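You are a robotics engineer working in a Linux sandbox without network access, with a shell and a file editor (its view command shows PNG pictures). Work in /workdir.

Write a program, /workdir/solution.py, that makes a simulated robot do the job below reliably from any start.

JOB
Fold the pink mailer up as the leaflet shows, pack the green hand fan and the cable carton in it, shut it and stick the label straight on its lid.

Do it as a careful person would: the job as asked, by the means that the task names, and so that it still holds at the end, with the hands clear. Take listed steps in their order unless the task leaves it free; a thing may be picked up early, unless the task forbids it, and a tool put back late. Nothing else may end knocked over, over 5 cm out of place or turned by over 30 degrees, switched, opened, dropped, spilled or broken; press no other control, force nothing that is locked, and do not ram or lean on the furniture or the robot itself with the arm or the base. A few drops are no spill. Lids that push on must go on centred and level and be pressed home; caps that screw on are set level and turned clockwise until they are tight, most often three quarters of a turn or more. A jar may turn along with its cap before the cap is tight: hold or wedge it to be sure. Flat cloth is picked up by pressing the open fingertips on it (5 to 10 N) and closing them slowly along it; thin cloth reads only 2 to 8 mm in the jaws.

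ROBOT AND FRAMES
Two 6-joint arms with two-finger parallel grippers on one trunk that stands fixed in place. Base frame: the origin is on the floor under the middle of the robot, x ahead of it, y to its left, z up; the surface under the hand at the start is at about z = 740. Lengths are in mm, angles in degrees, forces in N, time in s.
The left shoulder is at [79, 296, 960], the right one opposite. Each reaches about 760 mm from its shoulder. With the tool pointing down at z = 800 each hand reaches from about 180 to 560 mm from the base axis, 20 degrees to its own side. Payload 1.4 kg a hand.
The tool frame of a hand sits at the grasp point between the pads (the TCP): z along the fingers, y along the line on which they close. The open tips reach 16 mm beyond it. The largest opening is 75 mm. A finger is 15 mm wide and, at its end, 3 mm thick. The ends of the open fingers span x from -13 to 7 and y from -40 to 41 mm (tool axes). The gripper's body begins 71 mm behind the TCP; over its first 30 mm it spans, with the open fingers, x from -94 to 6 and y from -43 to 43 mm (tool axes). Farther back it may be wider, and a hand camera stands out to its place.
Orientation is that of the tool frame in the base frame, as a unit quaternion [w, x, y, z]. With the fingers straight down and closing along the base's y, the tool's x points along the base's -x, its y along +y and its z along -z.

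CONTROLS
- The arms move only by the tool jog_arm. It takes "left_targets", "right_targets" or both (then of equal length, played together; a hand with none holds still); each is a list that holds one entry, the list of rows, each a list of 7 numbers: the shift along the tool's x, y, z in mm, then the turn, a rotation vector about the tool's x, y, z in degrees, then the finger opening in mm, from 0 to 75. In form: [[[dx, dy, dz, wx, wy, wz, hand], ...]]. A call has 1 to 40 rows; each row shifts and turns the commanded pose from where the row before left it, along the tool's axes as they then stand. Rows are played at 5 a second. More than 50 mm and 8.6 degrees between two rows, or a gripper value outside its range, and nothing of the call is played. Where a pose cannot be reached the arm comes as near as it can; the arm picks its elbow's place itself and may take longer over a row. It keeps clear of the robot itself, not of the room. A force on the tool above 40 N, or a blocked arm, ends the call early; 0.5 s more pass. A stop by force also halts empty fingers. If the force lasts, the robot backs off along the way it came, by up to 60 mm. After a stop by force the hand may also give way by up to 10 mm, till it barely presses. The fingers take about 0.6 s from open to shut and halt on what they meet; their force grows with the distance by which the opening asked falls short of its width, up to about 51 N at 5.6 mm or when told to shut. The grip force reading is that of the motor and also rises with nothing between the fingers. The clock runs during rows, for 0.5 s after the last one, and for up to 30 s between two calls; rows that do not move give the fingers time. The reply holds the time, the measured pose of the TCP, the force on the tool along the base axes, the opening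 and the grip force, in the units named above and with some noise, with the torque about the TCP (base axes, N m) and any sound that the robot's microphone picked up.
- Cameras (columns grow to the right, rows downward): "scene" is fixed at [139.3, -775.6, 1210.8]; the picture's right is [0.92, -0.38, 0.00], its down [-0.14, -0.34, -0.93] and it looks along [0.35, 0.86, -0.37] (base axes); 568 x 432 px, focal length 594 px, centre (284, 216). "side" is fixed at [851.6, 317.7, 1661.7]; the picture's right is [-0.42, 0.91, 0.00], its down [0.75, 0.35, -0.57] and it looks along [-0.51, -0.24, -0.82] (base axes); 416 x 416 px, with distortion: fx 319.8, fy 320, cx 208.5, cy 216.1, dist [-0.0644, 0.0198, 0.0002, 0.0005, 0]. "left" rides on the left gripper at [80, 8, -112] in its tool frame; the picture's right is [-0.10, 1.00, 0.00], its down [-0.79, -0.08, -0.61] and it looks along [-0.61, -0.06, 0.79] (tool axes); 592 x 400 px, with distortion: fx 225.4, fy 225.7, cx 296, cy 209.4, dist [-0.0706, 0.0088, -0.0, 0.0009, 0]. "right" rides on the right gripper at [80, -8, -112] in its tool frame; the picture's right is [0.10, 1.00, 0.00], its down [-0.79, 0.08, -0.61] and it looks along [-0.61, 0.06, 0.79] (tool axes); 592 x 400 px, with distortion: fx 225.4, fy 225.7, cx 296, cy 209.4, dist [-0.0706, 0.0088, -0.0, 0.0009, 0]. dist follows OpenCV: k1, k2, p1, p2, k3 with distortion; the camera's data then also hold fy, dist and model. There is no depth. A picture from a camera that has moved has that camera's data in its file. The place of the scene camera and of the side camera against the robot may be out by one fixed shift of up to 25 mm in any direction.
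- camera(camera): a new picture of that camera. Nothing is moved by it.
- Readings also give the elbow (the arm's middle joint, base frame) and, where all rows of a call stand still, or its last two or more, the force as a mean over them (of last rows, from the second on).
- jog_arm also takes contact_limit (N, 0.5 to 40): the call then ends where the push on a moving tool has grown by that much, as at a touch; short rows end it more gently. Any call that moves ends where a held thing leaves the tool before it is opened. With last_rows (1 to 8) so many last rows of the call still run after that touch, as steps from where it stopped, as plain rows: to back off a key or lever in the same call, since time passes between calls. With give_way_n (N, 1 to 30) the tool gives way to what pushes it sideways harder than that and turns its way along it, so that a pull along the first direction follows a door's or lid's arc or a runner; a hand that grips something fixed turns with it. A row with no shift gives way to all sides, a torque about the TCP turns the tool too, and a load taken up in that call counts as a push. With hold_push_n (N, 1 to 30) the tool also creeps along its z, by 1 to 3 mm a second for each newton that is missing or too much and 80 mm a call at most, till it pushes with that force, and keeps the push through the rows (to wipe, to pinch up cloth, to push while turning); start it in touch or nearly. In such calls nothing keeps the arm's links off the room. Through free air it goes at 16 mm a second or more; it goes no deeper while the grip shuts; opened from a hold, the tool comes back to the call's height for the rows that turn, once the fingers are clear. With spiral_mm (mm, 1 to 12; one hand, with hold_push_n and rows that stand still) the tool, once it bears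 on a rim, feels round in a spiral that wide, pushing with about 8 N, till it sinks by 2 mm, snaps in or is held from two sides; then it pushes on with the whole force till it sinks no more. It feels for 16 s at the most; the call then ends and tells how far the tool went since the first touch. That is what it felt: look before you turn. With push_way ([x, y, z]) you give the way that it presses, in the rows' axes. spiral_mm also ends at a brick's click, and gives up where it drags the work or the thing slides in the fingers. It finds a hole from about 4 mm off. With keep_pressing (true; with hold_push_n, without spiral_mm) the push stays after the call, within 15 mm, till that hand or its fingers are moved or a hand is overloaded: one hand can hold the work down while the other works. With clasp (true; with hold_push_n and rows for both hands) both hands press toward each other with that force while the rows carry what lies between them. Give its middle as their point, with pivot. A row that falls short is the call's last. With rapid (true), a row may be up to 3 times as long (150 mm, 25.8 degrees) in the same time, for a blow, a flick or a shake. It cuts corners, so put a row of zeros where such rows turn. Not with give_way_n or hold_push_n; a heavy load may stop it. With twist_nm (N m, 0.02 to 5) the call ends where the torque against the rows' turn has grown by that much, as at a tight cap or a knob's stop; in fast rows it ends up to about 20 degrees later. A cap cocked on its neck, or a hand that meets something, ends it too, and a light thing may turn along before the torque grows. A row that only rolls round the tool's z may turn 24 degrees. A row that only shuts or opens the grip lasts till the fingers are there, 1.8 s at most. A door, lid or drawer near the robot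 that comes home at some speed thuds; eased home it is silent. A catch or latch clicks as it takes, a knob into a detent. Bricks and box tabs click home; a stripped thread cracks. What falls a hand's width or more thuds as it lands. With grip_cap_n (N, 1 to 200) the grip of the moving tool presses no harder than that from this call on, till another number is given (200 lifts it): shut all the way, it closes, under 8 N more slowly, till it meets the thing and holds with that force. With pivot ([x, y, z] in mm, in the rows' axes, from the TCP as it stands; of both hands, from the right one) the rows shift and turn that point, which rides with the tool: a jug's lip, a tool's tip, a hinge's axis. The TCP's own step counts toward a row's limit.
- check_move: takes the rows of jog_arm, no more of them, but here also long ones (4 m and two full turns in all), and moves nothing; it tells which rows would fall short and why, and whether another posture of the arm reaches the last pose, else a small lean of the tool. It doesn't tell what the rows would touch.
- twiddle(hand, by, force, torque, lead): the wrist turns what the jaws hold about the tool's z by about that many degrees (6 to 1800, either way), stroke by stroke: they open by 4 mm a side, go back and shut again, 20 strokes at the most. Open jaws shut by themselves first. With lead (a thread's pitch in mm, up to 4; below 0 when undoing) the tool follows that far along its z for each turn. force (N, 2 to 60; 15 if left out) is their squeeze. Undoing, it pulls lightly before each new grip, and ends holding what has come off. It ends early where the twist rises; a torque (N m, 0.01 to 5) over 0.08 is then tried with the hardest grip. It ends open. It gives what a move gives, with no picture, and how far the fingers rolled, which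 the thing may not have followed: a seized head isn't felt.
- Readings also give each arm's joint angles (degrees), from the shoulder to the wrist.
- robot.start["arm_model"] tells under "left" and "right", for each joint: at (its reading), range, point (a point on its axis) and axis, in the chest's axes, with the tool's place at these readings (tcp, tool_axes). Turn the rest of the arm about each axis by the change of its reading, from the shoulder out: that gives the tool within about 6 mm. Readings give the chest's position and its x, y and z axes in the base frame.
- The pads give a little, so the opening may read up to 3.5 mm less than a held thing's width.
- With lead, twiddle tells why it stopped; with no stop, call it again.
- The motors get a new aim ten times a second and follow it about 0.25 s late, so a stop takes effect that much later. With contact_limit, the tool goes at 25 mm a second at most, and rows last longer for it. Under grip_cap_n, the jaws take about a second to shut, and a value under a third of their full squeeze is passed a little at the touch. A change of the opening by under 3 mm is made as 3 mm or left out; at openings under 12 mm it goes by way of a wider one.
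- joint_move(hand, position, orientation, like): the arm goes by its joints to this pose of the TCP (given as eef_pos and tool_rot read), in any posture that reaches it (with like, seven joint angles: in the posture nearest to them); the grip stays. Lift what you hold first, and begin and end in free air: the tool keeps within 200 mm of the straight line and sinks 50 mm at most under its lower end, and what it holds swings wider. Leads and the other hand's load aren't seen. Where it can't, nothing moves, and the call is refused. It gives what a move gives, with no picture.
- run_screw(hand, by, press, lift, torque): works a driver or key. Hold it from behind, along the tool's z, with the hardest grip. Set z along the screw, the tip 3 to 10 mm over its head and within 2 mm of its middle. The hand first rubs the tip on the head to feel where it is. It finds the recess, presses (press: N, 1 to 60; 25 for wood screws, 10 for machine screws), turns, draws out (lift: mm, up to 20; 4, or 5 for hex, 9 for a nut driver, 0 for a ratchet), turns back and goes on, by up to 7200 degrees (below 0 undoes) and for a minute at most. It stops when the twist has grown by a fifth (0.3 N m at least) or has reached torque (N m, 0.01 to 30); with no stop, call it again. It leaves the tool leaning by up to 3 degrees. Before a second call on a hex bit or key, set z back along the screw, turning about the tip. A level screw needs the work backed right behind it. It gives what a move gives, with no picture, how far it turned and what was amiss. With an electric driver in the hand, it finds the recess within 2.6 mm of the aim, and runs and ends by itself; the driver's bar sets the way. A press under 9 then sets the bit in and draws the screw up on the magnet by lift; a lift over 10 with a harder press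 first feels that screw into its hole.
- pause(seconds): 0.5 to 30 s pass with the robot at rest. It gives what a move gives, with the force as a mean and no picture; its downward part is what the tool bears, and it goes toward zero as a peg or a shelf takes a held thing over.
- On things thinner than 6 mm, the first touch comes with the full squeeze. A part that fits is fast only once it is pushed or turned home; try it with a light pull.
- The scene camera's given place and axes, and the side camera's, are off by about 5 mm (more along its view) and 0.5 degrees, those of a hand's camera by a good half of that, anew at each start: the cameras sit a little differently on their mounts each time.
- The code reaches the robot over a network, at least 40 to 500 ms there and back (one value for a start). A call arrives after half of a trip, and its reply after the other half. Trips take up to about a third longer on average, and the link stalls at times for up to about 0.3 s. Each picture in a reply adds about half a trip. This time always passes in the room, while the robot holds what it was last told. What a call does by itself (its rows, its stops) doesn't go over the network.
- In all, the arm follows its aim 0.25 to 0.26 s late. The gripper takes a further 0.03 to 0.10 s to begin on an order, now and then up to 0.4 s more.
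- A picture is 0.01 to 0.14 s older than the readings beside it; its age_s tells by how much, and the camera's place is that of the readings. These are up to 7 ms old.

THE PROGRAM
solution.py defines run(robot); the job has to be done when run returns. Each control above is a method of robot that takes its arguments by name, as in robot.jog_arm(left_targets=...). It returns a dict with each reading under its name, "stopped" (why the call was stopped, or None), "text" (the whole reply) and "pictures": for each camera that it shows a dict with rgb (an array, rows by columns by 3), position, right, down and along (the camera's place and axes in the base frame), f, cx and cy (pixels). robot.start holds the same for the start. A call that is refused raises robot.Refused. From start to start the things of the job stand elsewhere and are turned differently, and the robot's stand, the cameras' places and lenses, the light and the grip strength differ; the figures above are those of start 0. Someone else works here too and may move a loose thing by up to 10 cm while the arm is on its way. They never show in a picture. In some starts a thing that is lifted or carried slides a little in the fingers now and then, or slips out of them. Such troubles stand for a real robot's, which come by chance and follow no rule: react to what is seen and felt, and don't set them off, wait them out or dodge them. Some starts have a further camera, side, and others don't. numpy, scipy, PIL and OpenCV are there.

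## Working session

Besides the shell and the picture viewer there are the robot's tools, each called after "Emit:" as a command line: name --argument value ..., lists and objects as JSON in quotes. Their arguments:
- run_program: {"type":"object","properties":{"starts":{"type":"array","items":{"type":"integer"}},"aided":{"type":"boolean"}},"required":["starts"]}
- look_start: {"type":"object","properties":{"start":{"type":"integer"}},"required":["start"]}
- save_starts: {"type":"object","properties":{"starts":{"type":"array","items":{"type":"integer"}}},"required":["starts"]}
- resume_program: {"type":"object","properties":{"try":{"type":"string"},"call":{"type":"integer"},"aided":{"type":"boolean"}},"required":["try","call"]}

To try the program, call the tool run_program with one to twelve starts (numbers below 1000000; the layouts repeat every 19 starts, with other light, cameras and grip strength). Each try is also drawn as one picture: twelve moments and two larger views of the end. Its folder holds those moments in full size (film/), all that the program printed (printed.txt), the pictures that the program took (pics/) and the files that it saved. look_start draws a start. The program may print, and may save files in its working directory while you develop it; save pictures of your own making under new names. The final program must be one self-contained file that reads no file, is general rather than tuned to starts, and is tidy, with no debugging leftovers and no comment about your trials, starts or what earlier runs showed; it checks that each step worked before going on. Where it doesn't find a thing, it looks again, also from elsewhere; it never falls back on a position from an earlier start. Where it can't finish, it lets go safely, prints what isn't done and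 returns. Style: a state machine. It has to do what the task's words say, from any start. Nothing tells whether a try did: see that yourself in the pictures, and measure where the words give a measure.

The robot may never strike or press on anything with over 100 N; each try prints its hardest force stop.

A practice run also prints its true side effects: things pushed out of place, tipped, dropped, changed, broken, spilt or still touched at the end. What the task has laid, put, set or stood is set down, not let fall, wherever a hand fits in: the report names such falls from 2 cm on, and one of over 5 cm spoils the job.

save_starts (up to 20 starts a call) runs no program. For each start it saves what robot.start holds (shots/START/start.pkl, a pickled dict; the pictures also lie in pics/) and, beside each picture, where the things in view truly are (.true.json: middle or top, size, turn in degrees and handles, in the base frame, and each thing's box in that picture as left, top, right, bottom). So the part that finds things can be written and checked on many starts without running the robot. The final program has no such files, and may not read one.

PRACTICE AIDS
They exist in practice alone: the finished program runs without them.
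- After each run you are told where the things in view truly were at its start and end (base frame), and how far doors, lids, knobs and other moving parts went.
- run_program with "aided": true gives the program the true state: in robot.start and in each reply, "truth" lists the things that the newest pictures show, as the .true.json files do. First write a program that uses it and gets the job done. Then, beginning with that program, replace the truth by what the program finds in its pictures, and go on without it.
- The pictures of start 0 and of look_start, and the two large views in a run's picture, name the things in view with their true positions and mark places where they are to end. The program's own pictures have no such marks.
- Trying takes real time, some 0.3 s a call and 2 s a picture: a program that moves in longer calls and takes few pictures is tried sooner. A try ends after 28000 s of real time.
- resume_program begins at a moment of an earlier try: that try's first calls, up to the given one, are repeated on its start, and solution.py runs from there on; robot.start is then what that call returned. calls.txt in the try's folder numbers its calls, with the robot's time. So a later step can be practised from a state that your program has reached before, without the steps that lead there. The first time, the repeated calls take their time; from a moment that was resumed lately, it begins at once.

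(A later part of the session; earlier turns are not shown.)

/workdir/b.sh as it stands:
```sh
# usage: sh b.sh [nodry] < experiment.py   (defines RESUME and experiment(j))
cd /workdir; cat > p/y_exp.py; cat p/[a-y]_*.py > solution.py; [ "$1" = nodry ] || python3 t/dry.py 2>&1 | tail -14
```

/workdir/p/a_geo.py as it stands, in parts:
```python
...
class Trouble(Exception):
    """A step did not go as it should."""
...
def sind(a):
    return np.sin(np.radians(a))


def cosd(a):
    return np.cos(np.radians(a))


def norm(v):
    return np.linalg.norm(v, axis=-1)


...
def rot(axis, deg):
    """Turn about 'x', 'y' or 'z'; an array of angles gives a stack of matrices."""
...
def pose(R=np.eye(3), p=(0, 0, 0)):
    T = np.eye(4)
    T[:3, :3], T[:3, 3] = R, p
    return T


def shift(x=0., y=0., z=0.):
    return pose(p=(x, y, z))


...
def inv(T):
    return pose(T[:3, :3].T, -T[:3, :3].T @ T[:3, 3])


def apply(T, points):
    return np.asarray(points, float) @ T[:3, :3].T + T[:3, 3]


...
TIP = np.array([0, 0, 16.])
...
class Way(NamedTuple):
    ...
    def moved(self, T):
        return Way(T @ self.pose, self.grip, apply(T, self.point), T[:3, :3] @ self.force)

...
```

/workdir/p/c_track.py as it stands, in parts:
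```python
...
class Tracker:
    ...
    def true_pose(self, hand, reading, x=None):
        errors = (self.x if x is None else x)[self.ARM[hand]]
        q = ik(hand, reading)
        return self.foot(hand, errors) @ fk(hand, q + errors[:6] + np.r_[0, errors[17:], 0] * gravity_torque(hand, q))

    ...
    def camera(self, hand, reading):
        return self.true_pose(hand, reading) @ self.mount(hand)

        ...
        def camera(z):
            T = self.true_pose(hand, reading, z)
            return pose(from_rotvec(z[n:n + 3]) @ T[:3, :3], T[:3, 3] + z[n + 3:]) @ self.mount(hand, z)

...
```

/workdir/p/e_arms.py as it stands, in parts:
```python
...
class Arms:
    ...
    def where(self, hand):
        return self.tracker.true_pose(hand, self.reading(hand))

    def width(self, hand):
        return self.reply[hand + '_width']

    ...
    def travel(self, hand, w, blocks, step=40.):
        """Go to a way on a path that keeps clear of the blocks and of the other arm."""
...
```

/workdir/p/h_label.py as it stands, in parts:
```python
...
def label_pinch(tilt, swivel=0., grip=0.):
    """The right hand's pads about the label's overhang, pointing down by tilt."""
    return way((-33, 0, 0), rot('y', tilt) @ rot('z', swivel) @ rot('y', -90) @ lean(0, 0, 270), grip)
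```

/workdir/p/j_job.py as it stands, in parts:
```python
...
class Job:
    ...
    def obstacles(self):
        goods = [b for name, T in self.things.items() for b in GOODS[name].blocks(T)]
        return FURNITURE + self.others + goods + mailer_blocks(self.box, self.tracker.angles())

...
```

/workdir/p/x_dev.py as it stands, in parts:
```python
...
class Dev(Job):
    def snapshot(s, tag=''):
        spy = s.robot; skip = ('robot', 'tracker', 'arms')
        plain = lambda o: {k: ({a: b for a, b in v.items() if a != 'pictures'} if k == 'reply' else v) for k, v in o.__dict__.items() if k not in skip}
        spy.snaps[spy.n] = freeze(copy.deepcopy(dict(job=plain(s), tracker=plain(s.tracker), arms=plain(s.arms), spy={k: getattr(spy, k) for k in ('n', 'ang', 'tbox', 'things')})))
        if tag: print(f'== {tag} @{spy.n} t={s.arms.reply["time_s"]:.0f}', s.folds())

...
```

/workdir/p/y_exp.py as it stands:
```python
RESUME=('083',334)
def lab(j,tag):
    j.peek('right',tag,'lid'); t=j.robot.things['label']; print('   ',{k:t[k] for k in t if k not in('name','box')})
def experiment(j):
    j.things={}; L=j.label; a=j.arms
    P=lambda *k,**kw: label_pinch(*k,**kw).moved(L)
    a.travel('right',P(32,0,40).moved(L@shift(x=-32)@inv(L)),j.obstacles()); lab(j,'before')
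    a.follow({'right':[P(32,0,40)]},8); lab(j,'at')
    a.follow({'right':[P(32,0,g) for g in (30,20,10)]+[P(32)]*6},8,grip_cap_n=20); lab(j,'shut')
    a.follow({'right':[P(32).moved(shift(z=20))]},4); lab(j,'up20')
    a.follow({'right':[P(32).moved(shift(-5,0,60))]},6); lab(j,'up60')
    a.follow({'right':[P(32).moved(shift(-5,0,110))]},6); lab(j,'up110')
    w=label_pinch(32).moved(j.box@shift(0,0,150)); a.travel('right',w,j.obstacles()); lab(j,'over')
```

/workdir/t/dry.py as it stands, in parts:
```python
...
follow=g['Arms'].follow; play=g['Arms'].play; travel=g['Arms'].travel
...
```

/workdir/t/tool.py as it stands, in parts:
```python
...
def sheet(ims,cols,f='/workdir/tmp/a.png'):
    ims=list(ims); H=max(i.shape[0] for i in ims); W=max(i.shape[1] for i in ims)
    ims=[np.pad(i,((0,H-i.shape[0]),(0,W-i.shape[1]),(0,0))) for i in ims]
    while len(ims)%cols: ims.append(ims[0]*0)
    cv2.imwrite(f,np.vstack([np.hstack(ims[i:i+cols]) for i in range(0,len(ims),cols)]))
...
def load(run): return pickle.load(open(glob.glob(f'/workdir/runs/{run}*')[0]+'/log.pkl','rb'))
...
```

```bash
cd /workdir
sh b.sh <<'E'
RESUME=('083',334)
def lab(j,tag,cams=('scene',)):
    for c in cams: j.robot.camera(camera=c)
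    a=j.arms; t=j.robot.things['label']; Li=inv(j.label); T=Li@a.where('right')
    print(j.robot.n,tag,'tip',apply(T,TIP).round(),'aim',apply(Li@j.tracker.true_pose('right',a.aim['right']),TIP).round(),'tilt %.0f'%np.degrees(np.arcsin(-T[2,2])),'F',np.round(a.reply['right_ft_force']),'w%.1f'%a.width('right'),t['centre'],t['foot_top_z'],t['tilt']); j.snapshot()
def experiment(j):
    j.things={}; j.label=L=j.label@shift(-1.7,.8,-.7); a=j.arms
    def P(x,z,tilt=32,g=0): return label_pinch(tilt,0,g).moved(L@shift(x+33,0,z))
    a.travel('right',P(-65,0,32,30),j.obstacles())
    a.follow({'right':[P(-38,2,32,30)]},8); lab(j,'at')
    a.follow({'right':[P(-37,5,32,20),P(-36,7,32,10)]+[P(-35,8)]*6},8,grip_cap_n=20); lab(j,'shut',('scene','right'))
    for x,z in ((-28,12),(-22,17),(-15,24),(-5,32),(8,42),(25,55)):
        a.follow({'right':[P(x,z)]*2},4); lab(j,'peel')
        if norm(np.array(j.robot.things['label']['centre'][:2])-[503,-377])>25: break
    lab(j,'end',('right','left'))
E
```

```text
337 at tip [-38.  -0.   2.] aim [-38.  -0.   2.] tilt 32 F [ 0. -0.  0.] w30.0 [503.0, -377.0, 815.0] [814.0, 816.0] 0
340 shut tip [-35.  -0.   8.] aim [-35.  -0.   8.] tilt 32 F [ 0. -0.  0.] w0.0 [503.0, -377.0, 815.0] [814.0, 816.0] 0
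342 peel tip [-28.  -0.  12.] aim [-28.  -0.  12.] tilt 32 F [ 0. -0.  0.] w0.0 [503.0, -377.0, 815.0] [814.0, 816.0] 0
344 peel tip [-22.  -0.  17.] aim [-22.  -0.  17.] tilt 32 F [ 0. -0.  0.] w0.0 [503.0, -377.0, 815.0] [814.0, 816.0] 0
346 peel tip [-15.  -0.  24.] aim [-15.  -0.  24.] tilt 32 F [ 0. -0.  0.] w0.0 [503.0, -377.0, 815.0] [814.0, 816.0] 0
348 peel tip [-5. -0. 32.] aim [-5. -0. 32.] tilt 32 F [ 0. -0.  0.] w0.0 [503.0, -377.0, 815.0] [814.0, 816.0] 0
350 peel tip [ 8. -0. 42.] aim [ 8. -0. 42.] tilt 32 F [ 0. -0.  0.] w0.0 [503.0, -377.0, 815.0] [814.0, 816.0] 0
352 peel tip [25. -0. 55.] aim [25. -0. 55.] tilt 32 F [ 0. -0.  0.] w0.0 [503.0, -377.0, 815.0] [814.0, 816.0] 0
354 end tip [25. -0. 55.] aim [25. -0. 55.] tilt 32 F [ 0. -0.  0.] w0.0 [503.0, -377.0, 815.0] [814.0, 816.0] 0
dry done, t=22
```

Emit:
resume_program --try "runs/083_start2" --call 334 --aided true

```text
start 2: the program ran to its end; ended at 746 s after 17 calls; force stops 1, the hardest at 44 N; side effects: mb label is still touched; picture: runs/086_start2/film.png
truly, at the start (base frame, mm): pink mailer middle [318.0, -10.0, 741.0], turned -92.0 degrees; green hand fan middle [248.0, 391.0, 761.0], turned -166.0 degrees; pink mailer inside top [322.0, -10.0, 743.0], turned -92.0 degrees; cable carton middle [532.0, 304.0, 749.0], turned -173.0 degrees; label middle [503.0, -377.0, 815.0], turned -97.0 degrees; pink mailer left inner wall middle [325.0, 222.0, 741.0], turned to 0.0 degrees (shut 90.0, open 0.0); pink mailer left wall top middle [324.0, 182.0, 741.0], turned to 0.0 degrees (shut 90.0, open 0.0); pink mailer left outer wall middle [322.0, 141.0, 741.0], turned to 0.0 degrees (shut 90.0, open 0.0); pink mailer left back ear middle [420.0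, 125.0, 741.0], turned to 0.0 degrees (shut 90.0, open 0.0); pink mailer right front ear middle [216.0, -144.0, 741.0], turned to -0.0 degrees (shut 90.0, open 0.0); pink mailer right outer wall middle [313.0, -160.0, 741.0], turned to -0.0 degrees (shut 90.0, open 0.0); pink mailer left front ear middle [224.0, 131.0, 741.0], turned to -0.0 degrees (shut 90.0, open 0.0); pink mailer front wall middle [219.0, -7.0, 741.0], turned to 0.0 degrees (shut 90.0, open 0.0); pink mailer right wall top middle [312.0, -201.0, 741.0], turned to 0.0 degrees (shut 90.0, open 0.0); pink mailer right back ear middle [412.0, -150.0, 741.0], turned to 0.0 degrees (shut 90.0, open 0.0); pink mailer right inner wall middle [311.0, -242.0, 741.0], turned to 0.0 degrees (shut 90.0, open 0.0)
truly, at the end (base frame, mm): label middle [504.0, -378.0, 826.0], turned -97.0 degrees; label feeder middle [536.0, -382.0, 777.0], turned -97.0 degrees; pink mailer left wall top middle [373.0, 124.0, 817.0], turned to 87.8 degrees (shut 90.0, open 0.0); pink mailer left outer wall middle [373.0, 128.0, 779.0], turned to 89.6 degrees (shut 90.0, open 0.0); pink mailer left lid wing middle [374.0, 114.0, 787.0], turned to 94.0 degrees (shut 90.0, open 0.0); pink mailer left inner wall middle [373.0, 121.0, 780.0], turned to 91.6 degrees (shut 90.0, open 0.0); pink mailer lid middle [374.0, 14.0, 815.0], turned to 90.4 degrees (shut 90.0, open 0.0); pink mailer back wall middle [434.0, 14.0, 779.0], turned to 90.9 degrees (shut 90.0, open 0.0); pink mailer tuck flap middle [314.0, 14.0, 780.0], turned to 89.3 degrees (shut 90.0, open 0.0); pink mailer front wall middle [311.0, 14.0, 779.0], turned to 89.3 degrees (shut 90.0, open 0.0); pink mailer right wall top middle [373.0, -96.0, 817.0], turned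 to 83.3 degrees (shut 90.0, open 0.0); pink mailer right outer wall middle [373.0, -99.0, 779.0], turned to 89.7 degrees (shut 90.0, open 0.0); pink mailer right inner wall middle [373.0, -92.0, 780.0], turned to 96.1 degrees (shut 90.0, open 0.0); mailer leaflet middle [771.0, -78.0, 873.0], turned -83.0 degrees
truly, parts that move: pink mailer left inner wall turns from 90 (shut) to 0 (open) degrees: 0 at the start, 0 to 91.6 on the way, 91.6 at the end; pink mailer left wall top turns from 90 (shut) to 0 (open) degrees: 0 at the start, 0 to 87.8 on the way, 87.8 at the end; pink mailer left outer wall turns from 90 (shut) to 0 (open) degrees: 0 at the start, 0 to 89.6 on the way, 89.6 at the end; pink mailer left back ear turns from 90 (shut) to 0 (open) degrees: 0 at the start, 0 to 0 on the way, 0 at the end; pink mailer right front ear turns from 90 (shut) to 0 (open) degrees: -0 at the start, -0 to -0 on the way, -0 at the end; pink mailer right outer wall turns from 90 (shut) to 0 (open) degrees: -0 at the start, -0 to 89.7 on the way, 89.7 at the end; pink mailer left front ear turns from 90 (shut) to 0 (open) degrees: -0 at the start, -0 to -0 on the way, -0 at the end; pink mailer front wall turns from 90 (shut) to 0 (open) degrees: 0 at the start, 0 to 89.3 on the way, 89.3 at the end
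337 at tip [-42.   1.   3.] aim [-38.  -0.   2.] tilt 32 F [-1.  0.  1.] w30.1 [503.0, -377.0, 815.0] [814.0, 816.0] 0
340 shut tip [-37.   1.  12.] aim [-35.  -0.   8.] tilt 31 F [-3.  2.  1.] w0.2 [503.0, -377.0, 823.0] [814.0, 833.0] 0
342 peel tip [-36.   1.  12.] aim [-28.  -0.  12.] tilt 32 F [-10.   3.   5.] w0.2 [503.0, -377.0, 824.0] [814.0, 833.0] 0
344 peel tip [-36.   1.  13.] aim [-22.  -0.  17.] tilt 33 F [-12.   3.   7.] w0.2 [503.0, -377.0, 824.0] [814.0, 834.0] 0
346 peel tip [-35.   1.  13.] aim [-15.  -0.  24.] tilt 35 F [-18.   4.  10.] w0.2 [503.0, -377.0, 824.0] [814.0, 835.0] 0
348 peel tip [-34.   1.  14.] aim [-5. -0. 32.] tilt 37 F [-23.   5.  13.] w0.2 [503.0, -377.0, 825.0] [814.0, 836.0] 0
350 peel tip [-32.   0.  14.] aim [ 8. -0. 42.] tilt 39 F [-29.   9.  18.] w0.2 [503.0, -377.0, 826.0] [814.0, 837.0] 0
  NOTE 351 ['stopped in row 5 (right hand): the force on the tool passed its limit at 44 N (the readings are from after the stop); the commanded pose is now the measured one']
TROUBLE 351 the move was stopped: stopped in row 5 (right hand): the force on the tool passed its limit at 44 N (the readings are from after the stop); the commanded pose is now the measured one ['experiment', 'follow', 'play']
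== end @351 t=746 front=89 back=91 lid=90 tuck=89 Lfe=90? Lbe=90? Lwin=94 Lout=90 Ltop=88 Linn=92 Rfe=90? Rbe=90? Rwin=93? Rout=90 Rtop=83 Rinn=96 box[373, 14, 741, 0, 0]
```

```bash
cd /workdir && sh b.sh <<'E' | tail -3
RESUME=('083',334)
def lab(j,tag,cams=('scene',)):
    for c in cams: j.robot.camera(camera=c)
    a=j.arms; t=j.robot.things['label']; Li=inv(j.label); T=Li@a.where('right')
    print(j.robot.n,tag,'tip',apply(T,TIP).round(),'aim',apply(Li@j.tracker.true_pose('right',a.aim['right']),TIP).round(),'tilt %.0f'%np.degrees(np.arcsin(-T[2,2])),'F',np.round(a.reply['right_ft_force']),'w%.1f'%a.width('right'),t['centre'],t['foot_top_z'],t['tilt']); j.snapshot()
def experiment(j):
    j.things={}; j.label=L=j.label@shift(-1.7,.8,-.7); a=j.arms
    def P(x,z,tilt=32,g=0): return label_pinch(tilt,0,g).moved(L@shift(x+33,0,z))
    def A(t,r,x=-16.7): return P(x-r*cosd(t),r*sind(t),t)
    a.travel('right',P(-65,0,32,30),j.obstacles())
    a.follow({'right':[P(-36,2,32,30)]},8); lab(j,'at')
    a.follow({'right':[P(-37,6,32,20),P(-37,10,32,10)]+[P(-37,12)]*6},8,grip_cap_n=20); lab(j,'shut')
    for t,r in ((45,25),(58,28),(70,30),(82,32),(90,36),(90,45),(90,60),(90,80)):
        a.follow({'right':[A(t,r)]*2},4,3); lab(j,'peel')
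        if norm(np.array(j.robot.things['label']['centre'][:2])-[503,-377])>35: break
    lab(j,'end',('right','left'))
E
```

```text
355 peel tip [-17.  -0.  80.] aim [-17.  -0.  80.] tilt 90 F [ 0. -0.  0.] w0.0 [503.0, -377.0, 815.0] [814.0, 816.0] 0
357 end tip [-17.  -0.  80.] aim [-17.  -0.  80.] tilt 90 F [ 0. -0.  0.] w0.0 [503.0, -377.0, 815.0] [814.0, 816.0] 0
dry done, t=26
```

Emit:
resume_program --try "runs/083_start2" --call 334 --aided true

```text
start 2: the program ran to its end; ended at 754 s after 24 calls; force stops 0; side effects: none; picture: runs/087_start2/film.png
truly, at the start (base frame, mm): pink mailer middle [318.0, -10.0, 741.0], turned -92.0 degrees; green hand fan middle [248.0, 391.0, 761.0], turned -166.0 degrees; pink mailer inside top [322.0, -10.0, 743.0], turned -92.0 degrees; cable carton middle [532.0, 304.0, 749.0], turned -173.0 degrees; label middle [503.0, -377.0, 815.0], turned -97.0 degrees; pink mailer left inner wall middle [325.0, 222.0, 741.0], turned to 0.0 degrees (shut 90.0, open 0.0); pink mailer left wall top middle [324.0, 182.0, 741.0], turned to 0.0 degrees (shut 90.0, open 0.0); pink mailer left outer wall middle [322.0, 141.0, 741.0], turned to 0.0 degrees (shut 90.0, open 0.0); pink mailer left back ear middle [420.0, 125.0, 741.0], turned to 0.0 degrees (shut 90.0, open 0.0); pink mailer right front ear middle [216.0, -144.0, 741.0], turned to -0.0 degrees (shut 90.0, open 0.0); pink mailer right outer wall middle [313.0, -160.0, 741.0], turned to -0.0 degrees (shut 90.0, open 0.0); pink mailer left front ear middle [224.0, 131.0, 741.0], turned to -0.0 degrees (shut 90.0, open 0.0); pink mailer front wall middle [219.0, -7.0, 741.0], turned to 0.0 degrees (shut 90.0, open 0.0); pink mailer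 right wall top middle [312.0, -201.0, 741.0], turned to 0.0 degrees (shut 90.0, open 0.0); pink mailer right back ear middle [412.0, -150.0, 741.0], turned to 0.0 degrees (shut 90.0, open 0.0); pink mailer right inner wall middle [311.0, -242.0, 741.0], turned to 0.0 degrees (shut 90.0, open 0.0)
truly, at the end (base frame, mm): label middle [503.0, -377.0, 815.0], turned -97.0 degrees; pink mailer left wall top middle [373.0, 124.0, 817.0], turned to 87.8 degrees (shut 90.0, open 0.0); pink mailer left outer wall middle [373.0, 128.0, 779.0], turned to 89.6 degrees (shut 90.0, open 0.0); pink mailer left lid wing middle [374.0, 114.0, 787.0], turned to 94.0 degrees (shut 90.0, open 0.0); pink mailer left inner wall middle [373.0, 121.0, 780.0], turned to 91.6 degrees (shut 90.0, open 0.0); label feeder middle [536.0, -381.0, 777.0], turned -97.0 degrees; pink mailer lid middle [374.0, 14.0, 815.0], turned to 90.4 degrees (shut 90.0, open 0.0); pink mailer tuck flap middle [314.0, 14.0, 780.0], turned to 89.3 degrees (shut 90.0, open 0.0); pink mailer back wall middle [434.0, 14.0, 779.0], turned to 90.9 degrees (shut 90.0, open 0.0); pink mailer front wall middle [311.0, 14.0, 779.0], turned to 89.3 degrees (shut 90.0, open 0.0); pink mailer right wall top middle [373.0, -96.0, 817.0], turned to 83.3 degrees (shut 90.0, open 0.0); pink mailer right outer wall middle [373.0, -99.0, 779.0], turned to 89.7 degrees (shut 90.0, open 0.0); pink mailer right inner wall middle [373.0, -92.0, 780.0], turned to 96.1 degrees (shut 90.0, open 0.0); mailer leaflet middle [771.0, -78.0, 873.0], turned -83.0 degrees
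truly, parts that move: pink mailer left inner wall turns from 90 (shut) to 0 (open) degrees: 0 at the start, 0 to 91.6 on the way, 91.6 at the end; pink mailer left wall top turns from 90 (shut) to 0 (open) degrees: 0 at the start, 0 to 87.8 on the way, 87.8 at the end; pink mailer left outer wall turns from 90 (shut) to 0 (open) degrees: 0 at the start, 0 to 89.6 on the way, 89.6 at the end; pink mailer left back ear turns from 90 (shut) to 0 (open) degrees: 0 at the start, 0 to 0 on the way, 0 at the end; pink mailer right front ear turns from 90 (shut) to 0 (open) degrees: -0 at the start, -0 to -0 on the way, -0 at the end; pink mailer right outer wall turns from 90 (shut) to 0 (open) degrees: -0 at the start, -0 to 89.7 on the way, 89.7 at the end; pink mailer left front ear turns from 90 (shut) to 0 (open) degrees: -0 at the start, -0 to -0 on the way, -0 at the end; pink mailer front wall turns from 90 (shut) to 0 (open) degrees: 0 at the start, 0 to 89.3 on the way, 89.3 at the end
337 at tip [-39.   1.   3.] aim [-36.  -0.   2.] tilt 32 F [-1.  0.  0.] w30.1 [503.0, -377.0, 815.0] [814.0, 816.0] 0
339 shut tip [-38.   1.  13.] aim [-37.  -0.  12.] tilt 31 F [-1.  1.  1.] w0.2 [503.0, -377.0, 824.0] [814.0, 833.0] 0
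341 peel tip [-35.   1.  18.] aim [-34.  -0.  18.] tilt 44 F [-3.  0.  3.] w0.2 [503.0, -377.0, 827.0] [814.0, 839.0] 0
343 peel tip [-31.   1.  22.] aim [-32.  -0.  24.] tilt 57 F [-1.  0. -2.] w0.2 [503.0, -377.0, 829.0] [814.0, 844.0] 0
345 peel tip [-26.   1.  26.] aim [-27.  -0.  28.] tilt 70 F [ 0. -1. -1.] w0.2 [503.0, -377.0, 831.0] [814.0, 847.0] 0
347 peel tip [-21.   2.  29.] aim [-21.  -0.  32.] tilt 81 F [-1. -0. -2.] w0.2 [503.0, -377.0, 831.0] [814.0, 849.0] 0
349 peel tip [-18.   2.  30.] aim [-17.  -0.  36.] tilt 90 F [-0. -0. -2.] w0.2 [503.0, -377.0, 832.0] [814.0, 849.0] 0
351 peel tip [-18.   2.  32.] aim [-17.  -0.  45.] tilt 90 F [-2. -0. -8.] w0.0 [503.0, -377.0, 832.0] [814.0, 849.0] 0
  NOTE 352 ['stopped in row 5 (right hand): the held thing left the tool; the commanded pose is now the measured one']
354 peel tip [-17.   1.  57.] aim [-17.  -0.  60.] tilt 89 F [4. 0. 0.] w0.0 [503.0, -377.0, 815.0] [814.0, 816.0] 0
356 peel tip [-19.  -1.  76.] aim [-17.  -0.  80.] tilt 89 F [-3.  2. -2.] w0.0 [503.0, -377.0, 815.0] [814.0, 816.0] 0
358 end tip [-19.  -1.  76.] aim [-17.  -0.  80.] tilt 89 F [-3.  2. -2.] w0.0 [503.0, -377.0, 815.0] [814.0, 816.0] 0
== end @358 t=753 front=89 back=91 lid=90 tuck=89 Lfe=90? Lbe=90? Lwin=94 Lout=90 Ltop=88 Linn=92 Rfe=90? Rbe=90? Rwin=93? Rout=90 Rtop=83 Rinn=96 box[373, 14, 741, 0, 0]
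```

```bash
cd /workdir/t && python3 - <<'E'
from tool import *
L={l['n']:l for l in load('087')}
ims=[]
for n in (337,339,341,343,345,347,349,351,354):
    im=L[n]['r']['pictures']['scene']['rgb'][...,::-1][280:410,300:470]; ims.append(cv2.resize(im,None,fx=2.7,fy=2.7,interpolation=cv2.INTER_CUBIC))
sheet(ims,3)
print([t for t in L[349]['r']['truth'] if 'label' in t['name']])
E
```

```text
[{'name': 'label', 'centre': [503.0, -377.0, 832.0], 'size': [100.0, 100.0, 0.0], 'yaw': -97.0, 'tilt': 0, 'foot_top_z': [814.0, 849.0]}, {'name': 'label feeder', 'centre': [536.0, -382.0, 777.0], 'size': [120.0, 118.0, 75.0], 'yaw': -97.0, 'tilt': 0, 'foot_top_z': [740.0, 815.0]}]
```

View /workdir/tmp/a.png

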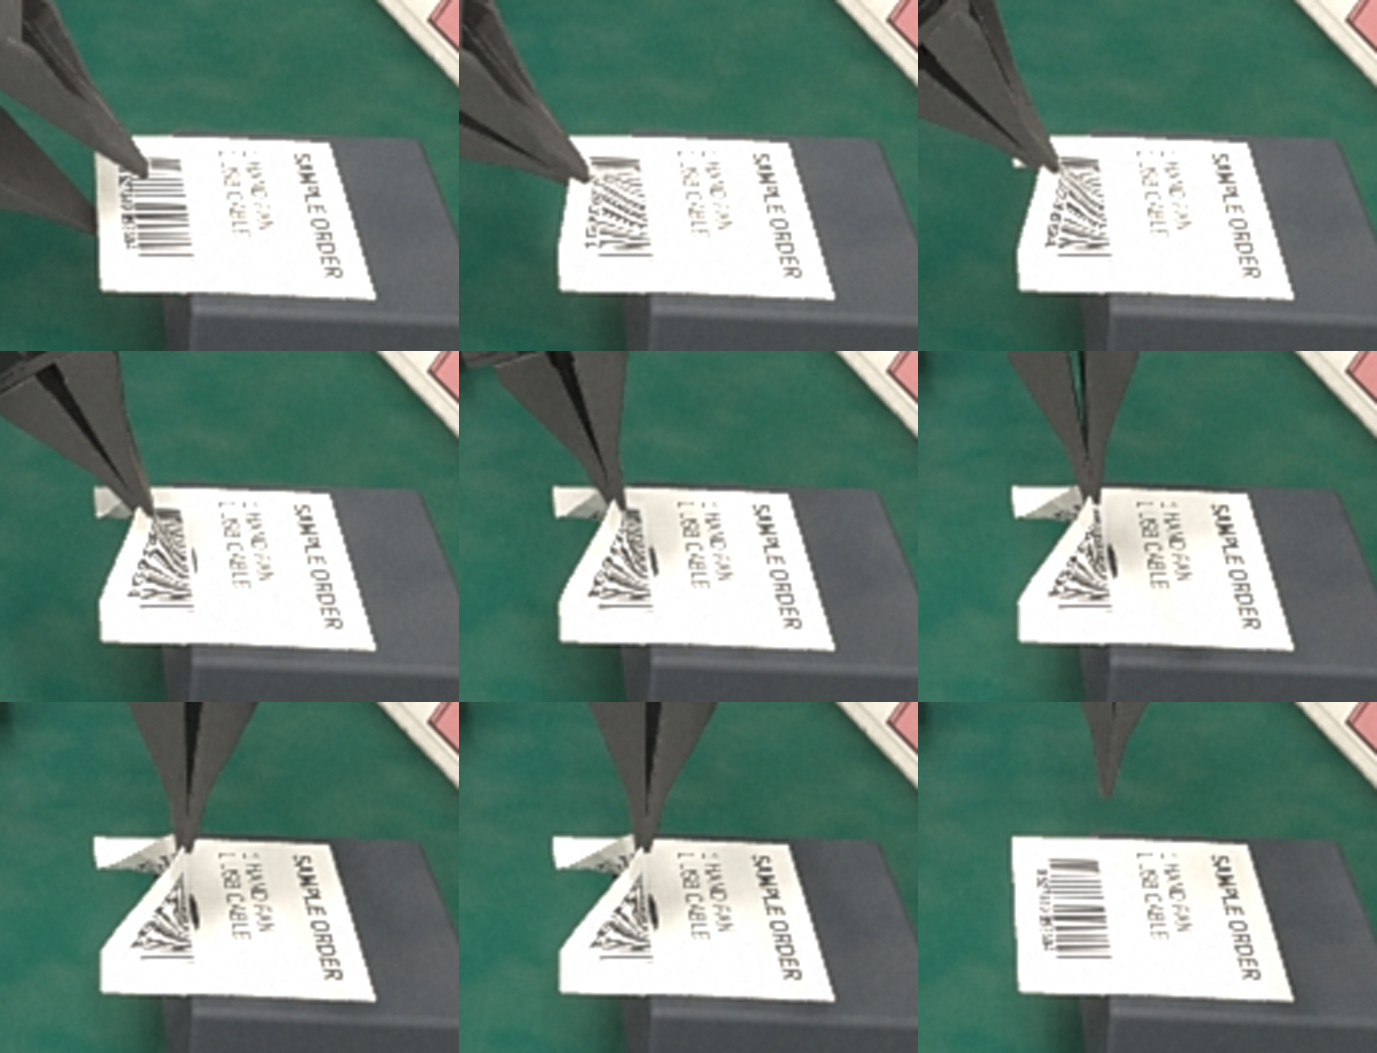

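```bash
cd /workdir && sh b.sh <<'E' | tail -3
RESUME=('083',334)
def lab(j,tag,cams=('scene',)):
    for c in cams: j.robot.camera(camera=c)
    a=j.arms; t=j.robot.things['label']; Li=inv(j.label); T=Li@a.where('right')
    print(j.robot.n,tag,'tip',apply(T,TIP).round(),'aim',apply(Li@j.tracker.true_pose('right',a.aim['right']),TIP).round(),'F',np.round(a.reply['right_ft_force']),a.reply['right_wrist_torque'],t['centre'],t['foot_top_z'],t['tilt'],j.robot.things.get('label feeder',{}).get('tilt')); j.snapshot()
    if t['foot_top_z'][1]>856 or norm(np.array(t['centre'][:2])-[503,-377])>20: raise Trouble('moved')
def experiment(j):
    j.things={}; j.label=L=j.label@shift(-1.7,.8,-.7); a=j.arms
    def P(x,z,tilt=32,g=0): return label_pinch(tilt,0,g).moved(L@shift(x+33,0,z))
    def A(t,r,x=-16.7): return P(x-r*cosd(t),r*sind(t),t)
    a.travel('right',P(-65,0,32,30),j.obstacles())
    a.follow({'right':[P(-31,2,32,30)]},8)
    a.follow({'right':[P(-32,5,32,20),P(-33,8,32,10)]+[P(-33,10)]*6},8); lab(j,'shut')
    a.follow({'right':[A(t,21) for t in (45,60,75,90)]},4,3); lab(j,'90')
    for t,r in ((90,30),(90,40),(105,30),(120,30),(135,30),(135,42),(150,32),(150,45)):
        a.follow({'right':[A(t,r)]*2},4,3); lab(j,f'{t} {r}')
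    a.follow({'right':[A(t,24) for t in (135,120,105,90,75,60,45)]},4,3); lab(j,'45')
    for roll in (10,20,35,-10,-20,-35):
        a.follow({'right':[A(45,30).moved(L@pose(rot('x',roll))@inv(L))]*2},4,3); lab(j,f'roll {roll}')
E
```

```text
TROUBLE 346 the right arm cannot make that move ['experiment', 'follow2', 'follow', 'play']
dry done, t=20
'experiment' lim -21 r [ -5. -38. 136. 109.  90. -91.]; plate -27 upper r
```

Emit:
resume_program --try "runs/083_start2" --call 334 --aided true

```text
start 2: the program ran to its end; ended at 746 s after 12 calls; force stops 0; side effects: mb label is still touched; picture: runs/088_start2/film.png
truly, at the start (base frame, mm): pink mailer middle [318.0, -10.0, 741.0], turned -92.0 degrees; green hand fan middle [248.0, 391.0, 761.0], turned -166.0 degrees; pink mailer inside top [322.0, -10.0, 743.0], turned -92.0 degrees; cable carton middle [532.0, 304.0, 749.0], turned -173.0 degrees; label middle [503.0, -377.0, 815.0], turned -97.0 degrees; pink mailer left inner wall middle [325.0, 222.0, 741.0], turned to 0.0 degrees (shut 90.0, open 0.0); pink mailer left wall top middle [324.0, 182.0, 741.0], turned to 0.0 degrees (shut 90.0, open 0.0); pink mailer left outer wall middle [322.0, 141.0, 741.0], turned to 0.0 degrees (shut 90.0, open 0.0); pink mailer left back ear middle [420.0, 125.0, 741.0], turned to 0.0 degrees (shut 90.0, open 0.0); pink mailer right front ear middle [216.0, -144.0, 741.0], turned to -0.0 degrees (shut 90.0, open 0.0); pink mailer right outer wall middle [313.0, -160.0, 741.0], turned to -0.0 degrees (shut 90.0, open 0.0); pink mailer left front ear middle [224.0, 131.0, 741.0], turned to -0.0 degrees (shut 90.0, open 0.0); pink mailer front wall middle [219.0, -7.0, 741.0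], turned to 0.0 degrees (shut 90.0, open 0.0); pink mailer right wall top middle [312.0, -201.0, 741.0], turned to 0.0 degrees (shut 90.0, open 0.0); pink mailer right back ear middle [412.0, -150.0, 741.0], turned to 0.0 degrees (shut 90.0, open 0.0); pink mailer right inner wall middle [311.0, -242.0, 741.0], turned to 0.0 degrees (shut 90.0, open 0.0)
truly, at the end (base frame, mm): label middle [503.0, -377.0, 831.0], turned -97.0 degrees; label feeder middle [536.0, -382.0, 777.0], turned -97.0 degrees; pink mailer left wall top middle [373.0, 124.0, 817.0], turned to 87.8 degrees (shut 90.0, open 0.0); pink mailer left outer wall middle [373.0, 128.0, 779.0], turned to 89.6 degrees (shut 90.0, open 0.0); pink mailer left lid wing middle [374.0, 114.0, 787.0], turned to 94.0 degrees (shut 90.0, open 0.0); pink mailer left inner wall middle [373.0, 121.0, 780.0], turned to 91.6 degrees (shut 90.0, open 0.0); pink mailer lid middle [374.0, 14.0, 815.0], turned to 90.4 degrees (shut 90.0, open 0.0); pink mailer back wall middle [434.0, 14.0, 779.0], turned to 90.9 degrees (shut 90.0, open 0.0); pink mailer tuck flap middle [314.0, 14.0, 780.0], turned to 89.3 degrees (shut 90.0, open 0.0); pink mailer front wall middle [311.0, 14.0, 779.0], turned to 89.3 degrees (shut 90.0, open 0.0); pink mailer right wall top middle [373.0, -96.0, 817.0], turned to 83.3 degrees (shut 90.0, open 0.0); pink mailer right outer wall middle [373.0, -99.0, 779.0], turned to 89.7 degrees (shut 90.0, open 0.0); pink mailer right inner wall middle [373.0, -92.0, 780.0], turned to 96.1 degrees (shut 90.0, open 0.0); mailer leaflet middle [771.0, -78.0, 873.0], turned -83.0 degrees
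truly, parts that move: pink mailer left inner wall turns from 90 (shut) to 0 (open) degrees: 0 at the start, 0 to 91.6 on the way, 91.6 at the end; pink mailer left wall top turns from 90 (shut) to 0 (open) degrees: 0 at the start, 0 to 87.8 on the way, 87.8 at the end; pink mailer left outer wall turns from 90 (shut) to 0 (open) degrees: 0 at the start, 0 to 89.6 on the way, 89.6 at the end; pink mailer left back ear turns from 90 (shut) to 0 (open) degrees: 0 at the start, 0 to 0 on the way, 0 at the end; pink mailer right front ear turns from 90 (shut) to 0 (open) degrees: -0 at the start, -0 to -0 on the way, -0 at the end; pink mailer right outer wall turns from 90 (shut) to 0 (open) degrees: -0 at the start, -0 to 89.7 on the way, 89.7 at the end; pink mailer left front ear turns from 90 (shut) to 0 (open) degrees: -0 at the start, -0 to -0 on the way, -0 at the end; pink mailer front wall turns from 90 (shut) to 0 (open) degrees: 0 at the start, 0 to 89.3 on the way, 89.3 at the end
338 shut tip [-33.   1.  11.] aim [-33.  -0.  10.] F [ 2.  0. -3.] [-0.01, -0.08, -0.21] [503.0, -377.0, 824.0] [814.0, 833.0] 0 0
340 90 tip [-17.   2.  21.] aim [-17.  -0.  21.] F [-2. -0.  0.] [0.03, -0.08, -0.09] [503.0, -377.0, 832.0] [814.0, 849.0] 0 0
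342 90 30 tip [-18.   2.  22.] aim [-17.  -0.  30.] F [-2. -0. -2.] [-0.05, -0.05, -0.09] [503.0, -377.0, 832.0] [814.0, 849.0] 0 0
344 90 40 tip [-18.   2.  26.] aim [-17.  -0.  40.] F [-2.  0. -4.] [0.03, -0.14, -0.04] [503.0, -377.0, 832.0] [814.0, 849.0] 0 0
346 105 30 tip [-9.  2. 27.] aim [-9. -0. 29.] F [-2. -0. -1.] [0.01, -0.04, -0.08] [503.0, -377.0, 831.0] [814.0, 848.0] 0 0
TROUBLE 346 the right arm cannot make that move ['experiment', 'follow', 'play']
== end @346 t=745 front=89 back=91 lid=90 tuck=89 Lfe=90? Lbe=90? Lwin=94 Lout=90 Ltop=88 Linn=92 Rfe=90? Rbe=90? Rwin=93 Rout=90 Rtop=83 Rinn=96 box[373, 14, 741, 0, 0]
```

```bash
cd /workdir && sh b.sh <<'E' | tail -3
RESUME=('083',334)
def lab(j,tag,cams=('scene',)):
    for c in cams: j.robot.camera(camera=c)
    a=j.arms; t=j.robot.things['label']; Li=inv(j.label); T=Li@a.where('right')
    print(j.robot.n,tag,'tip',apply(T,TIP).round(),'aim',apply(Li@j.tracker.true_pose('right',a.aim['right']),TIP).round(),'F',np.round(a.reply['right_ft_force']),a.reply['right_wrist_torque'],'w',a.width('right'),a.reply['right_grasp_force'],t['centre'],t['foot_top_z'],t['tilt']); j.snapshot()
    if t['foot_top_z'][1]>880 or norm(np.array(t['centre'][:2])-[503,-377])>25: raise Trouble('moved')
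def experiment(j):
    j.things={}; j.label=L=j.label@shift(-1.7,.8,-.7); a=j.arms
    def P(x,z,tilt=32,g=0,y=0): return label_pinch(tilt,0,g).moved(L@shift(x+33,y,z))
    def roll(w,deg,y): return w.moved(L@shift(y=y)@pose(rot('x',deg))@shift(y=-y)@inv(L))
    y=-36
    a.travel('right',P(-65,0,32,30,y),j.obstacles())
    a.follow({'right':[P(-31,2,32,30,y)]},8)
    a.follow({'right':[P(-32,5,32,20,y),P(-33,8,32,10,y)]+[P(-33,10,32,0,y)]*6},8); lab(j,'shut')
    w=P(-33,10,32,0,y)
    for deg in (5,10,20,30):
        a.follow({'right':[roll(w,-deg,-16.7)]*2},4,3); lab(j,f'roll {deg}')
    for z in (12,25,40):
        a.follow({'right':[roll(w,-30,-16.7).moved(shift(z=z))]*2},4,3); lab(j,f'up {z}')
    a.follow({'right':[w]*2},4,3)
    for deg in (6,-6):
        a.follow({'right':[w.moved(L@shift(-33,y)@pose(rot('z',deg))@shift(33,-y)@inv(L))]*2},4,3); lab(j,f'yaw {deg}')
    for x in (10,20,35):
        a.follow({'right':[w.moved(shift(x=-x))]*2},4,3); lab(j,f'back {x}')
E
```

```text
363 back 35 tip [-68. -40.  10.] aim [-68. -40.  10.] F [ 0. -0.  0.] [0.02, 0.04, -0.01] w 0 0.0 [503.0, -377.0, 815.0] [814.0, 816.0] 0
dry done, t=34
'experiment' lim 3 r [   1.   31.  157.  -74.  113. -115.]
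```

Emit:
resume_program --try "runs/083_start2" --call 334 --aided true

```text
start 2: the program ran to its end; ended at 748 s after 18 calls; force stops 0; side effects: mb label is still touched; picture: runs/089_start2/film.png
truly, at the start (base frame, mm): pink mailer middle [318.0, -10.0, 741.0], turned -92.0 degrees; green hand fan middle [248.0, 391.0, 761.0], turned -166.0 degrees; pink mailer inside top [322.0, -10.0, 743.0], turned -92.0 degrees; cable carton middle [532.0, 304.0, 749.0], turned -173.0 degrees; label middle [503.0, -377.0, 815.0], turned -97.0 degrees; pink mailer left inner wall middle [325.0, 222.0, 741.0], turned to 0.0 degrees (shut 90.0, open 0.0); pink mailer left wall top middle [324.0, 182.0, 741.0], turned to 0.0 degrees (shut 90.0, open 0.0); pink mailer left outer wall middle [322.0, 141.0, 741.0], turned to 0.0 degrees (shut 90.0, open 0.0); pink mailer left back ear middle [420.0, 125.0, 741.0], turned to 0.0 degrees (shut 90.0, open 0.0); pink mailer right front ear middle [216.0, -144.0, 741.0], turned to -0.0 degrees (shut 90.0, open 0.0); pink mailer right outer wall middle [313.0, -160.0, 741.0], turned to -0.0 degrees (shut 90.0, open 0.0); pink mailer left front ear middle [224.0, 131.0, 741.0], turned to -0.0 degrees (shut 90.0, open 0.0); pink mailer front wall middle [219.0, -7.0, 741.0], turned to 0.0 degrees (shut 90.0, open 0.0); pink mailer right wall top middle [312.0, -201.0, 741.0], turned to 0.0 degrees (shut 90.0, open 0.0); pink mailer right back ear middle [412.0, -150.0, 741.0], turned to 0.0 degrees (shut 90.0, open 0.0); pink mailer right inner wall middle [311.0, -242.0, 741.0], turned to 0.0 degrees (shut 90.0, open 0.0)
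truly, at the end (base frame, mm): label middle [503.0, -378.0, 849.0], turned -98.0 degrees; pink mailer left wall top middle [373.0, 124.0, 817.0], turned to 87.8 degrees (shut 90.0, open 0.0); pink mailer left outer wall middle [373.0, 128.0, 779.0], turned to 89.6 degrees (shut 90.0, open 0.0); label feeder middle [536.0, -382.0, 777.0], turned -97.0 degrees; pink mailer left lid wing middle [374.0, 114.0, 787.0], turned to 94.0 degrees (shut 90.0, open 0.0); pink mailer left inner wall middle [373.0, 121.0, 780.0], turned to 91.6 degrees (shut 90.0, open 0.0); pink mailer lid middle [374.0, 14.0, 815.0], turned to 90.4 degrees (shut 90.0, open 0.0); pink mailer back wall middle [434.0, 14.0, 779.0], turned to 90.9 degrees (shut 90.0, open 0.0); pink mailer tuck flap middle [314.0, 14.0, 780.0], turned to 89.3 degrees (shut 90.0, open 0.0); pink mailer front wall middle [311.0, 14.0, 779.0], turned to 89.3 degrees (shut 90.0, open 0.0); pink mailer right wall top middle [373.0, -96.0, 817.0], turned to 83.3 degrees (shut 90.0, open 0.0); pink mailer right outer wall middle [373.0, -99.0, 779.0], turned to 89.7 degrees (shut 90.0, open 0.0); pink mailer right inner wall middle [373.0, -92.0, 780.0], turned to 96.1 degrees (shut 90.0, open 0.0); mailer leaflet middle [771.0, -78.0, 873.0], turned -83.0 degrees
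truly, parts that move: pink mailer left inner wall turns from 90 (shut) to 0 (open) degrees: 0 at the start, 0 to 91.6 on the way, 91.6 at the end; pink mailer left wall top turns from 90 (shut) to 0 (open) degrees: 0 at the start, 0 to 87.8 on the way, 87.8 at the end; pink mailer left outer wall turns from 90 (shut) to 0 (open) degrees: 0 at the start, 0 to 89.6 on the way, 89.6 at the end; pink mailer left back ear turns from 90 (shut) to 0 (open) degrees: 0 at the start, 0 to 0 on the way, 0 at the end; pink mailer right front ear turns from 90 (shut) to 0 (open) degrees: -0 at the start, -0 to -0 on the way, -0 at the end; pink mailer right outer wall turns from 90 (shut) to 0 (open) degrees: -0 at the start, -0 to 89.7 on the way, 89.7 at the end; pink mailer left front ear turns from 90 (shut) to 0 (open) degrees: -0 at the start, -0 to -0 on the way, -0 at the end; pink mailer front wall turns from 90 (shut) to 0 (open) degrees: 0 at the start, 0 to 89.3 on the way, 89.3 at the end
338 shut tip [-33. -35.  10.] aim [-33. -36.  10.] F [ 2. -0. -2.] [-0.03, -0.06, -0.23] w 0.0 49.0 [505.0, -377.0, 824.0] [814.0, 833.0] 0
340 roll 5 tip [-32. -33.  12.] aim [-33. -35.  12.] F [ 1. -1. -0.] [0.01, -0.04, -0.06] w 0.0 49.2 [505.0, -377.0, 825.0] [814.0, 836.0] 0
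342 roll 10 tip [-33. -32.  16.] aim [-33. -34.  13.] F [ 1. -1.  1.] [-0.02, 0.03, 0.0] w 0.0 48.3 [505.0, -377.0, 828.0] [814.0, 842.0] 6
344 roll 20 tip [-33. -30.  18.] aim [-33. -31.  16.] F [ 0. -1.  1.] [0.03, -0.04, 0.04] w 0.0 49.1 [505.0, -377.0, 830.0] [814.0, 846.0] 4
346 roll 30 tip [-32. -27.  22.] aim [-33. -28.  18.] F [ 1. -1. -1.] [0.0, -0.03, 0.03] w 0.0 48.8 [505.0, -376.0, 833.0] [815.0, 851.0] 7
348 up 12 tip [-32. -25.  31.] aim [-33. -28.  30.] F [ 2. -0. -1.] [-0.03, -0.04, -0.11] w 0.0 49.1 [505.0, -374.0, 837.0] [815.0, 860.0] 23
350 up 25 tip [-34. -25.  41.] aim [-33. -28.  43.] F [-0.  0. -2.] [-0.01, -0.03, 0.04] w 0.0 49.0 [504.0, -375.0, 842.0] [815.0, 870.0] 21
352 up 40 tip [-35. -26.  55.] aim [-33. -28.  58.] F [ 0. -0. -0.] [0.0, -0.03, 0.0] w 0.0 48.2 [503.0, -378.0, 849.0] [815.0, 884.0] 31
TROUBLE 352 moved ['experiment', 'lab']
== end @352 t=747 front=89 back=91 lid=90 tuck=89 Lfe=90? Lbe=90? Lwin=94 Lout=90 Ltop=88 Linn=92 Rfe=90? Rbe=90? Rwin=93 Rout=90 Rtop=83 Rinn=96 box[373, 14, 741, 0, 0]
```

```bash
cd /workdir/t
python3 - <<'E'
from tool import *
L={l['n']:l for l in load('089')}
ims=[]
for n in (338,342,346,348,350,352):
    im=L[n]['r']['pictures']['scene']['rgb'][...,::-1][260:410,300:470]; ims.append(cv2.resize(im,None,fx=2.5,fy=2.5,interpolation=cv2.INTER_CUBIC))
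sheet(ims,3)
E
```

```text
(no output)
```

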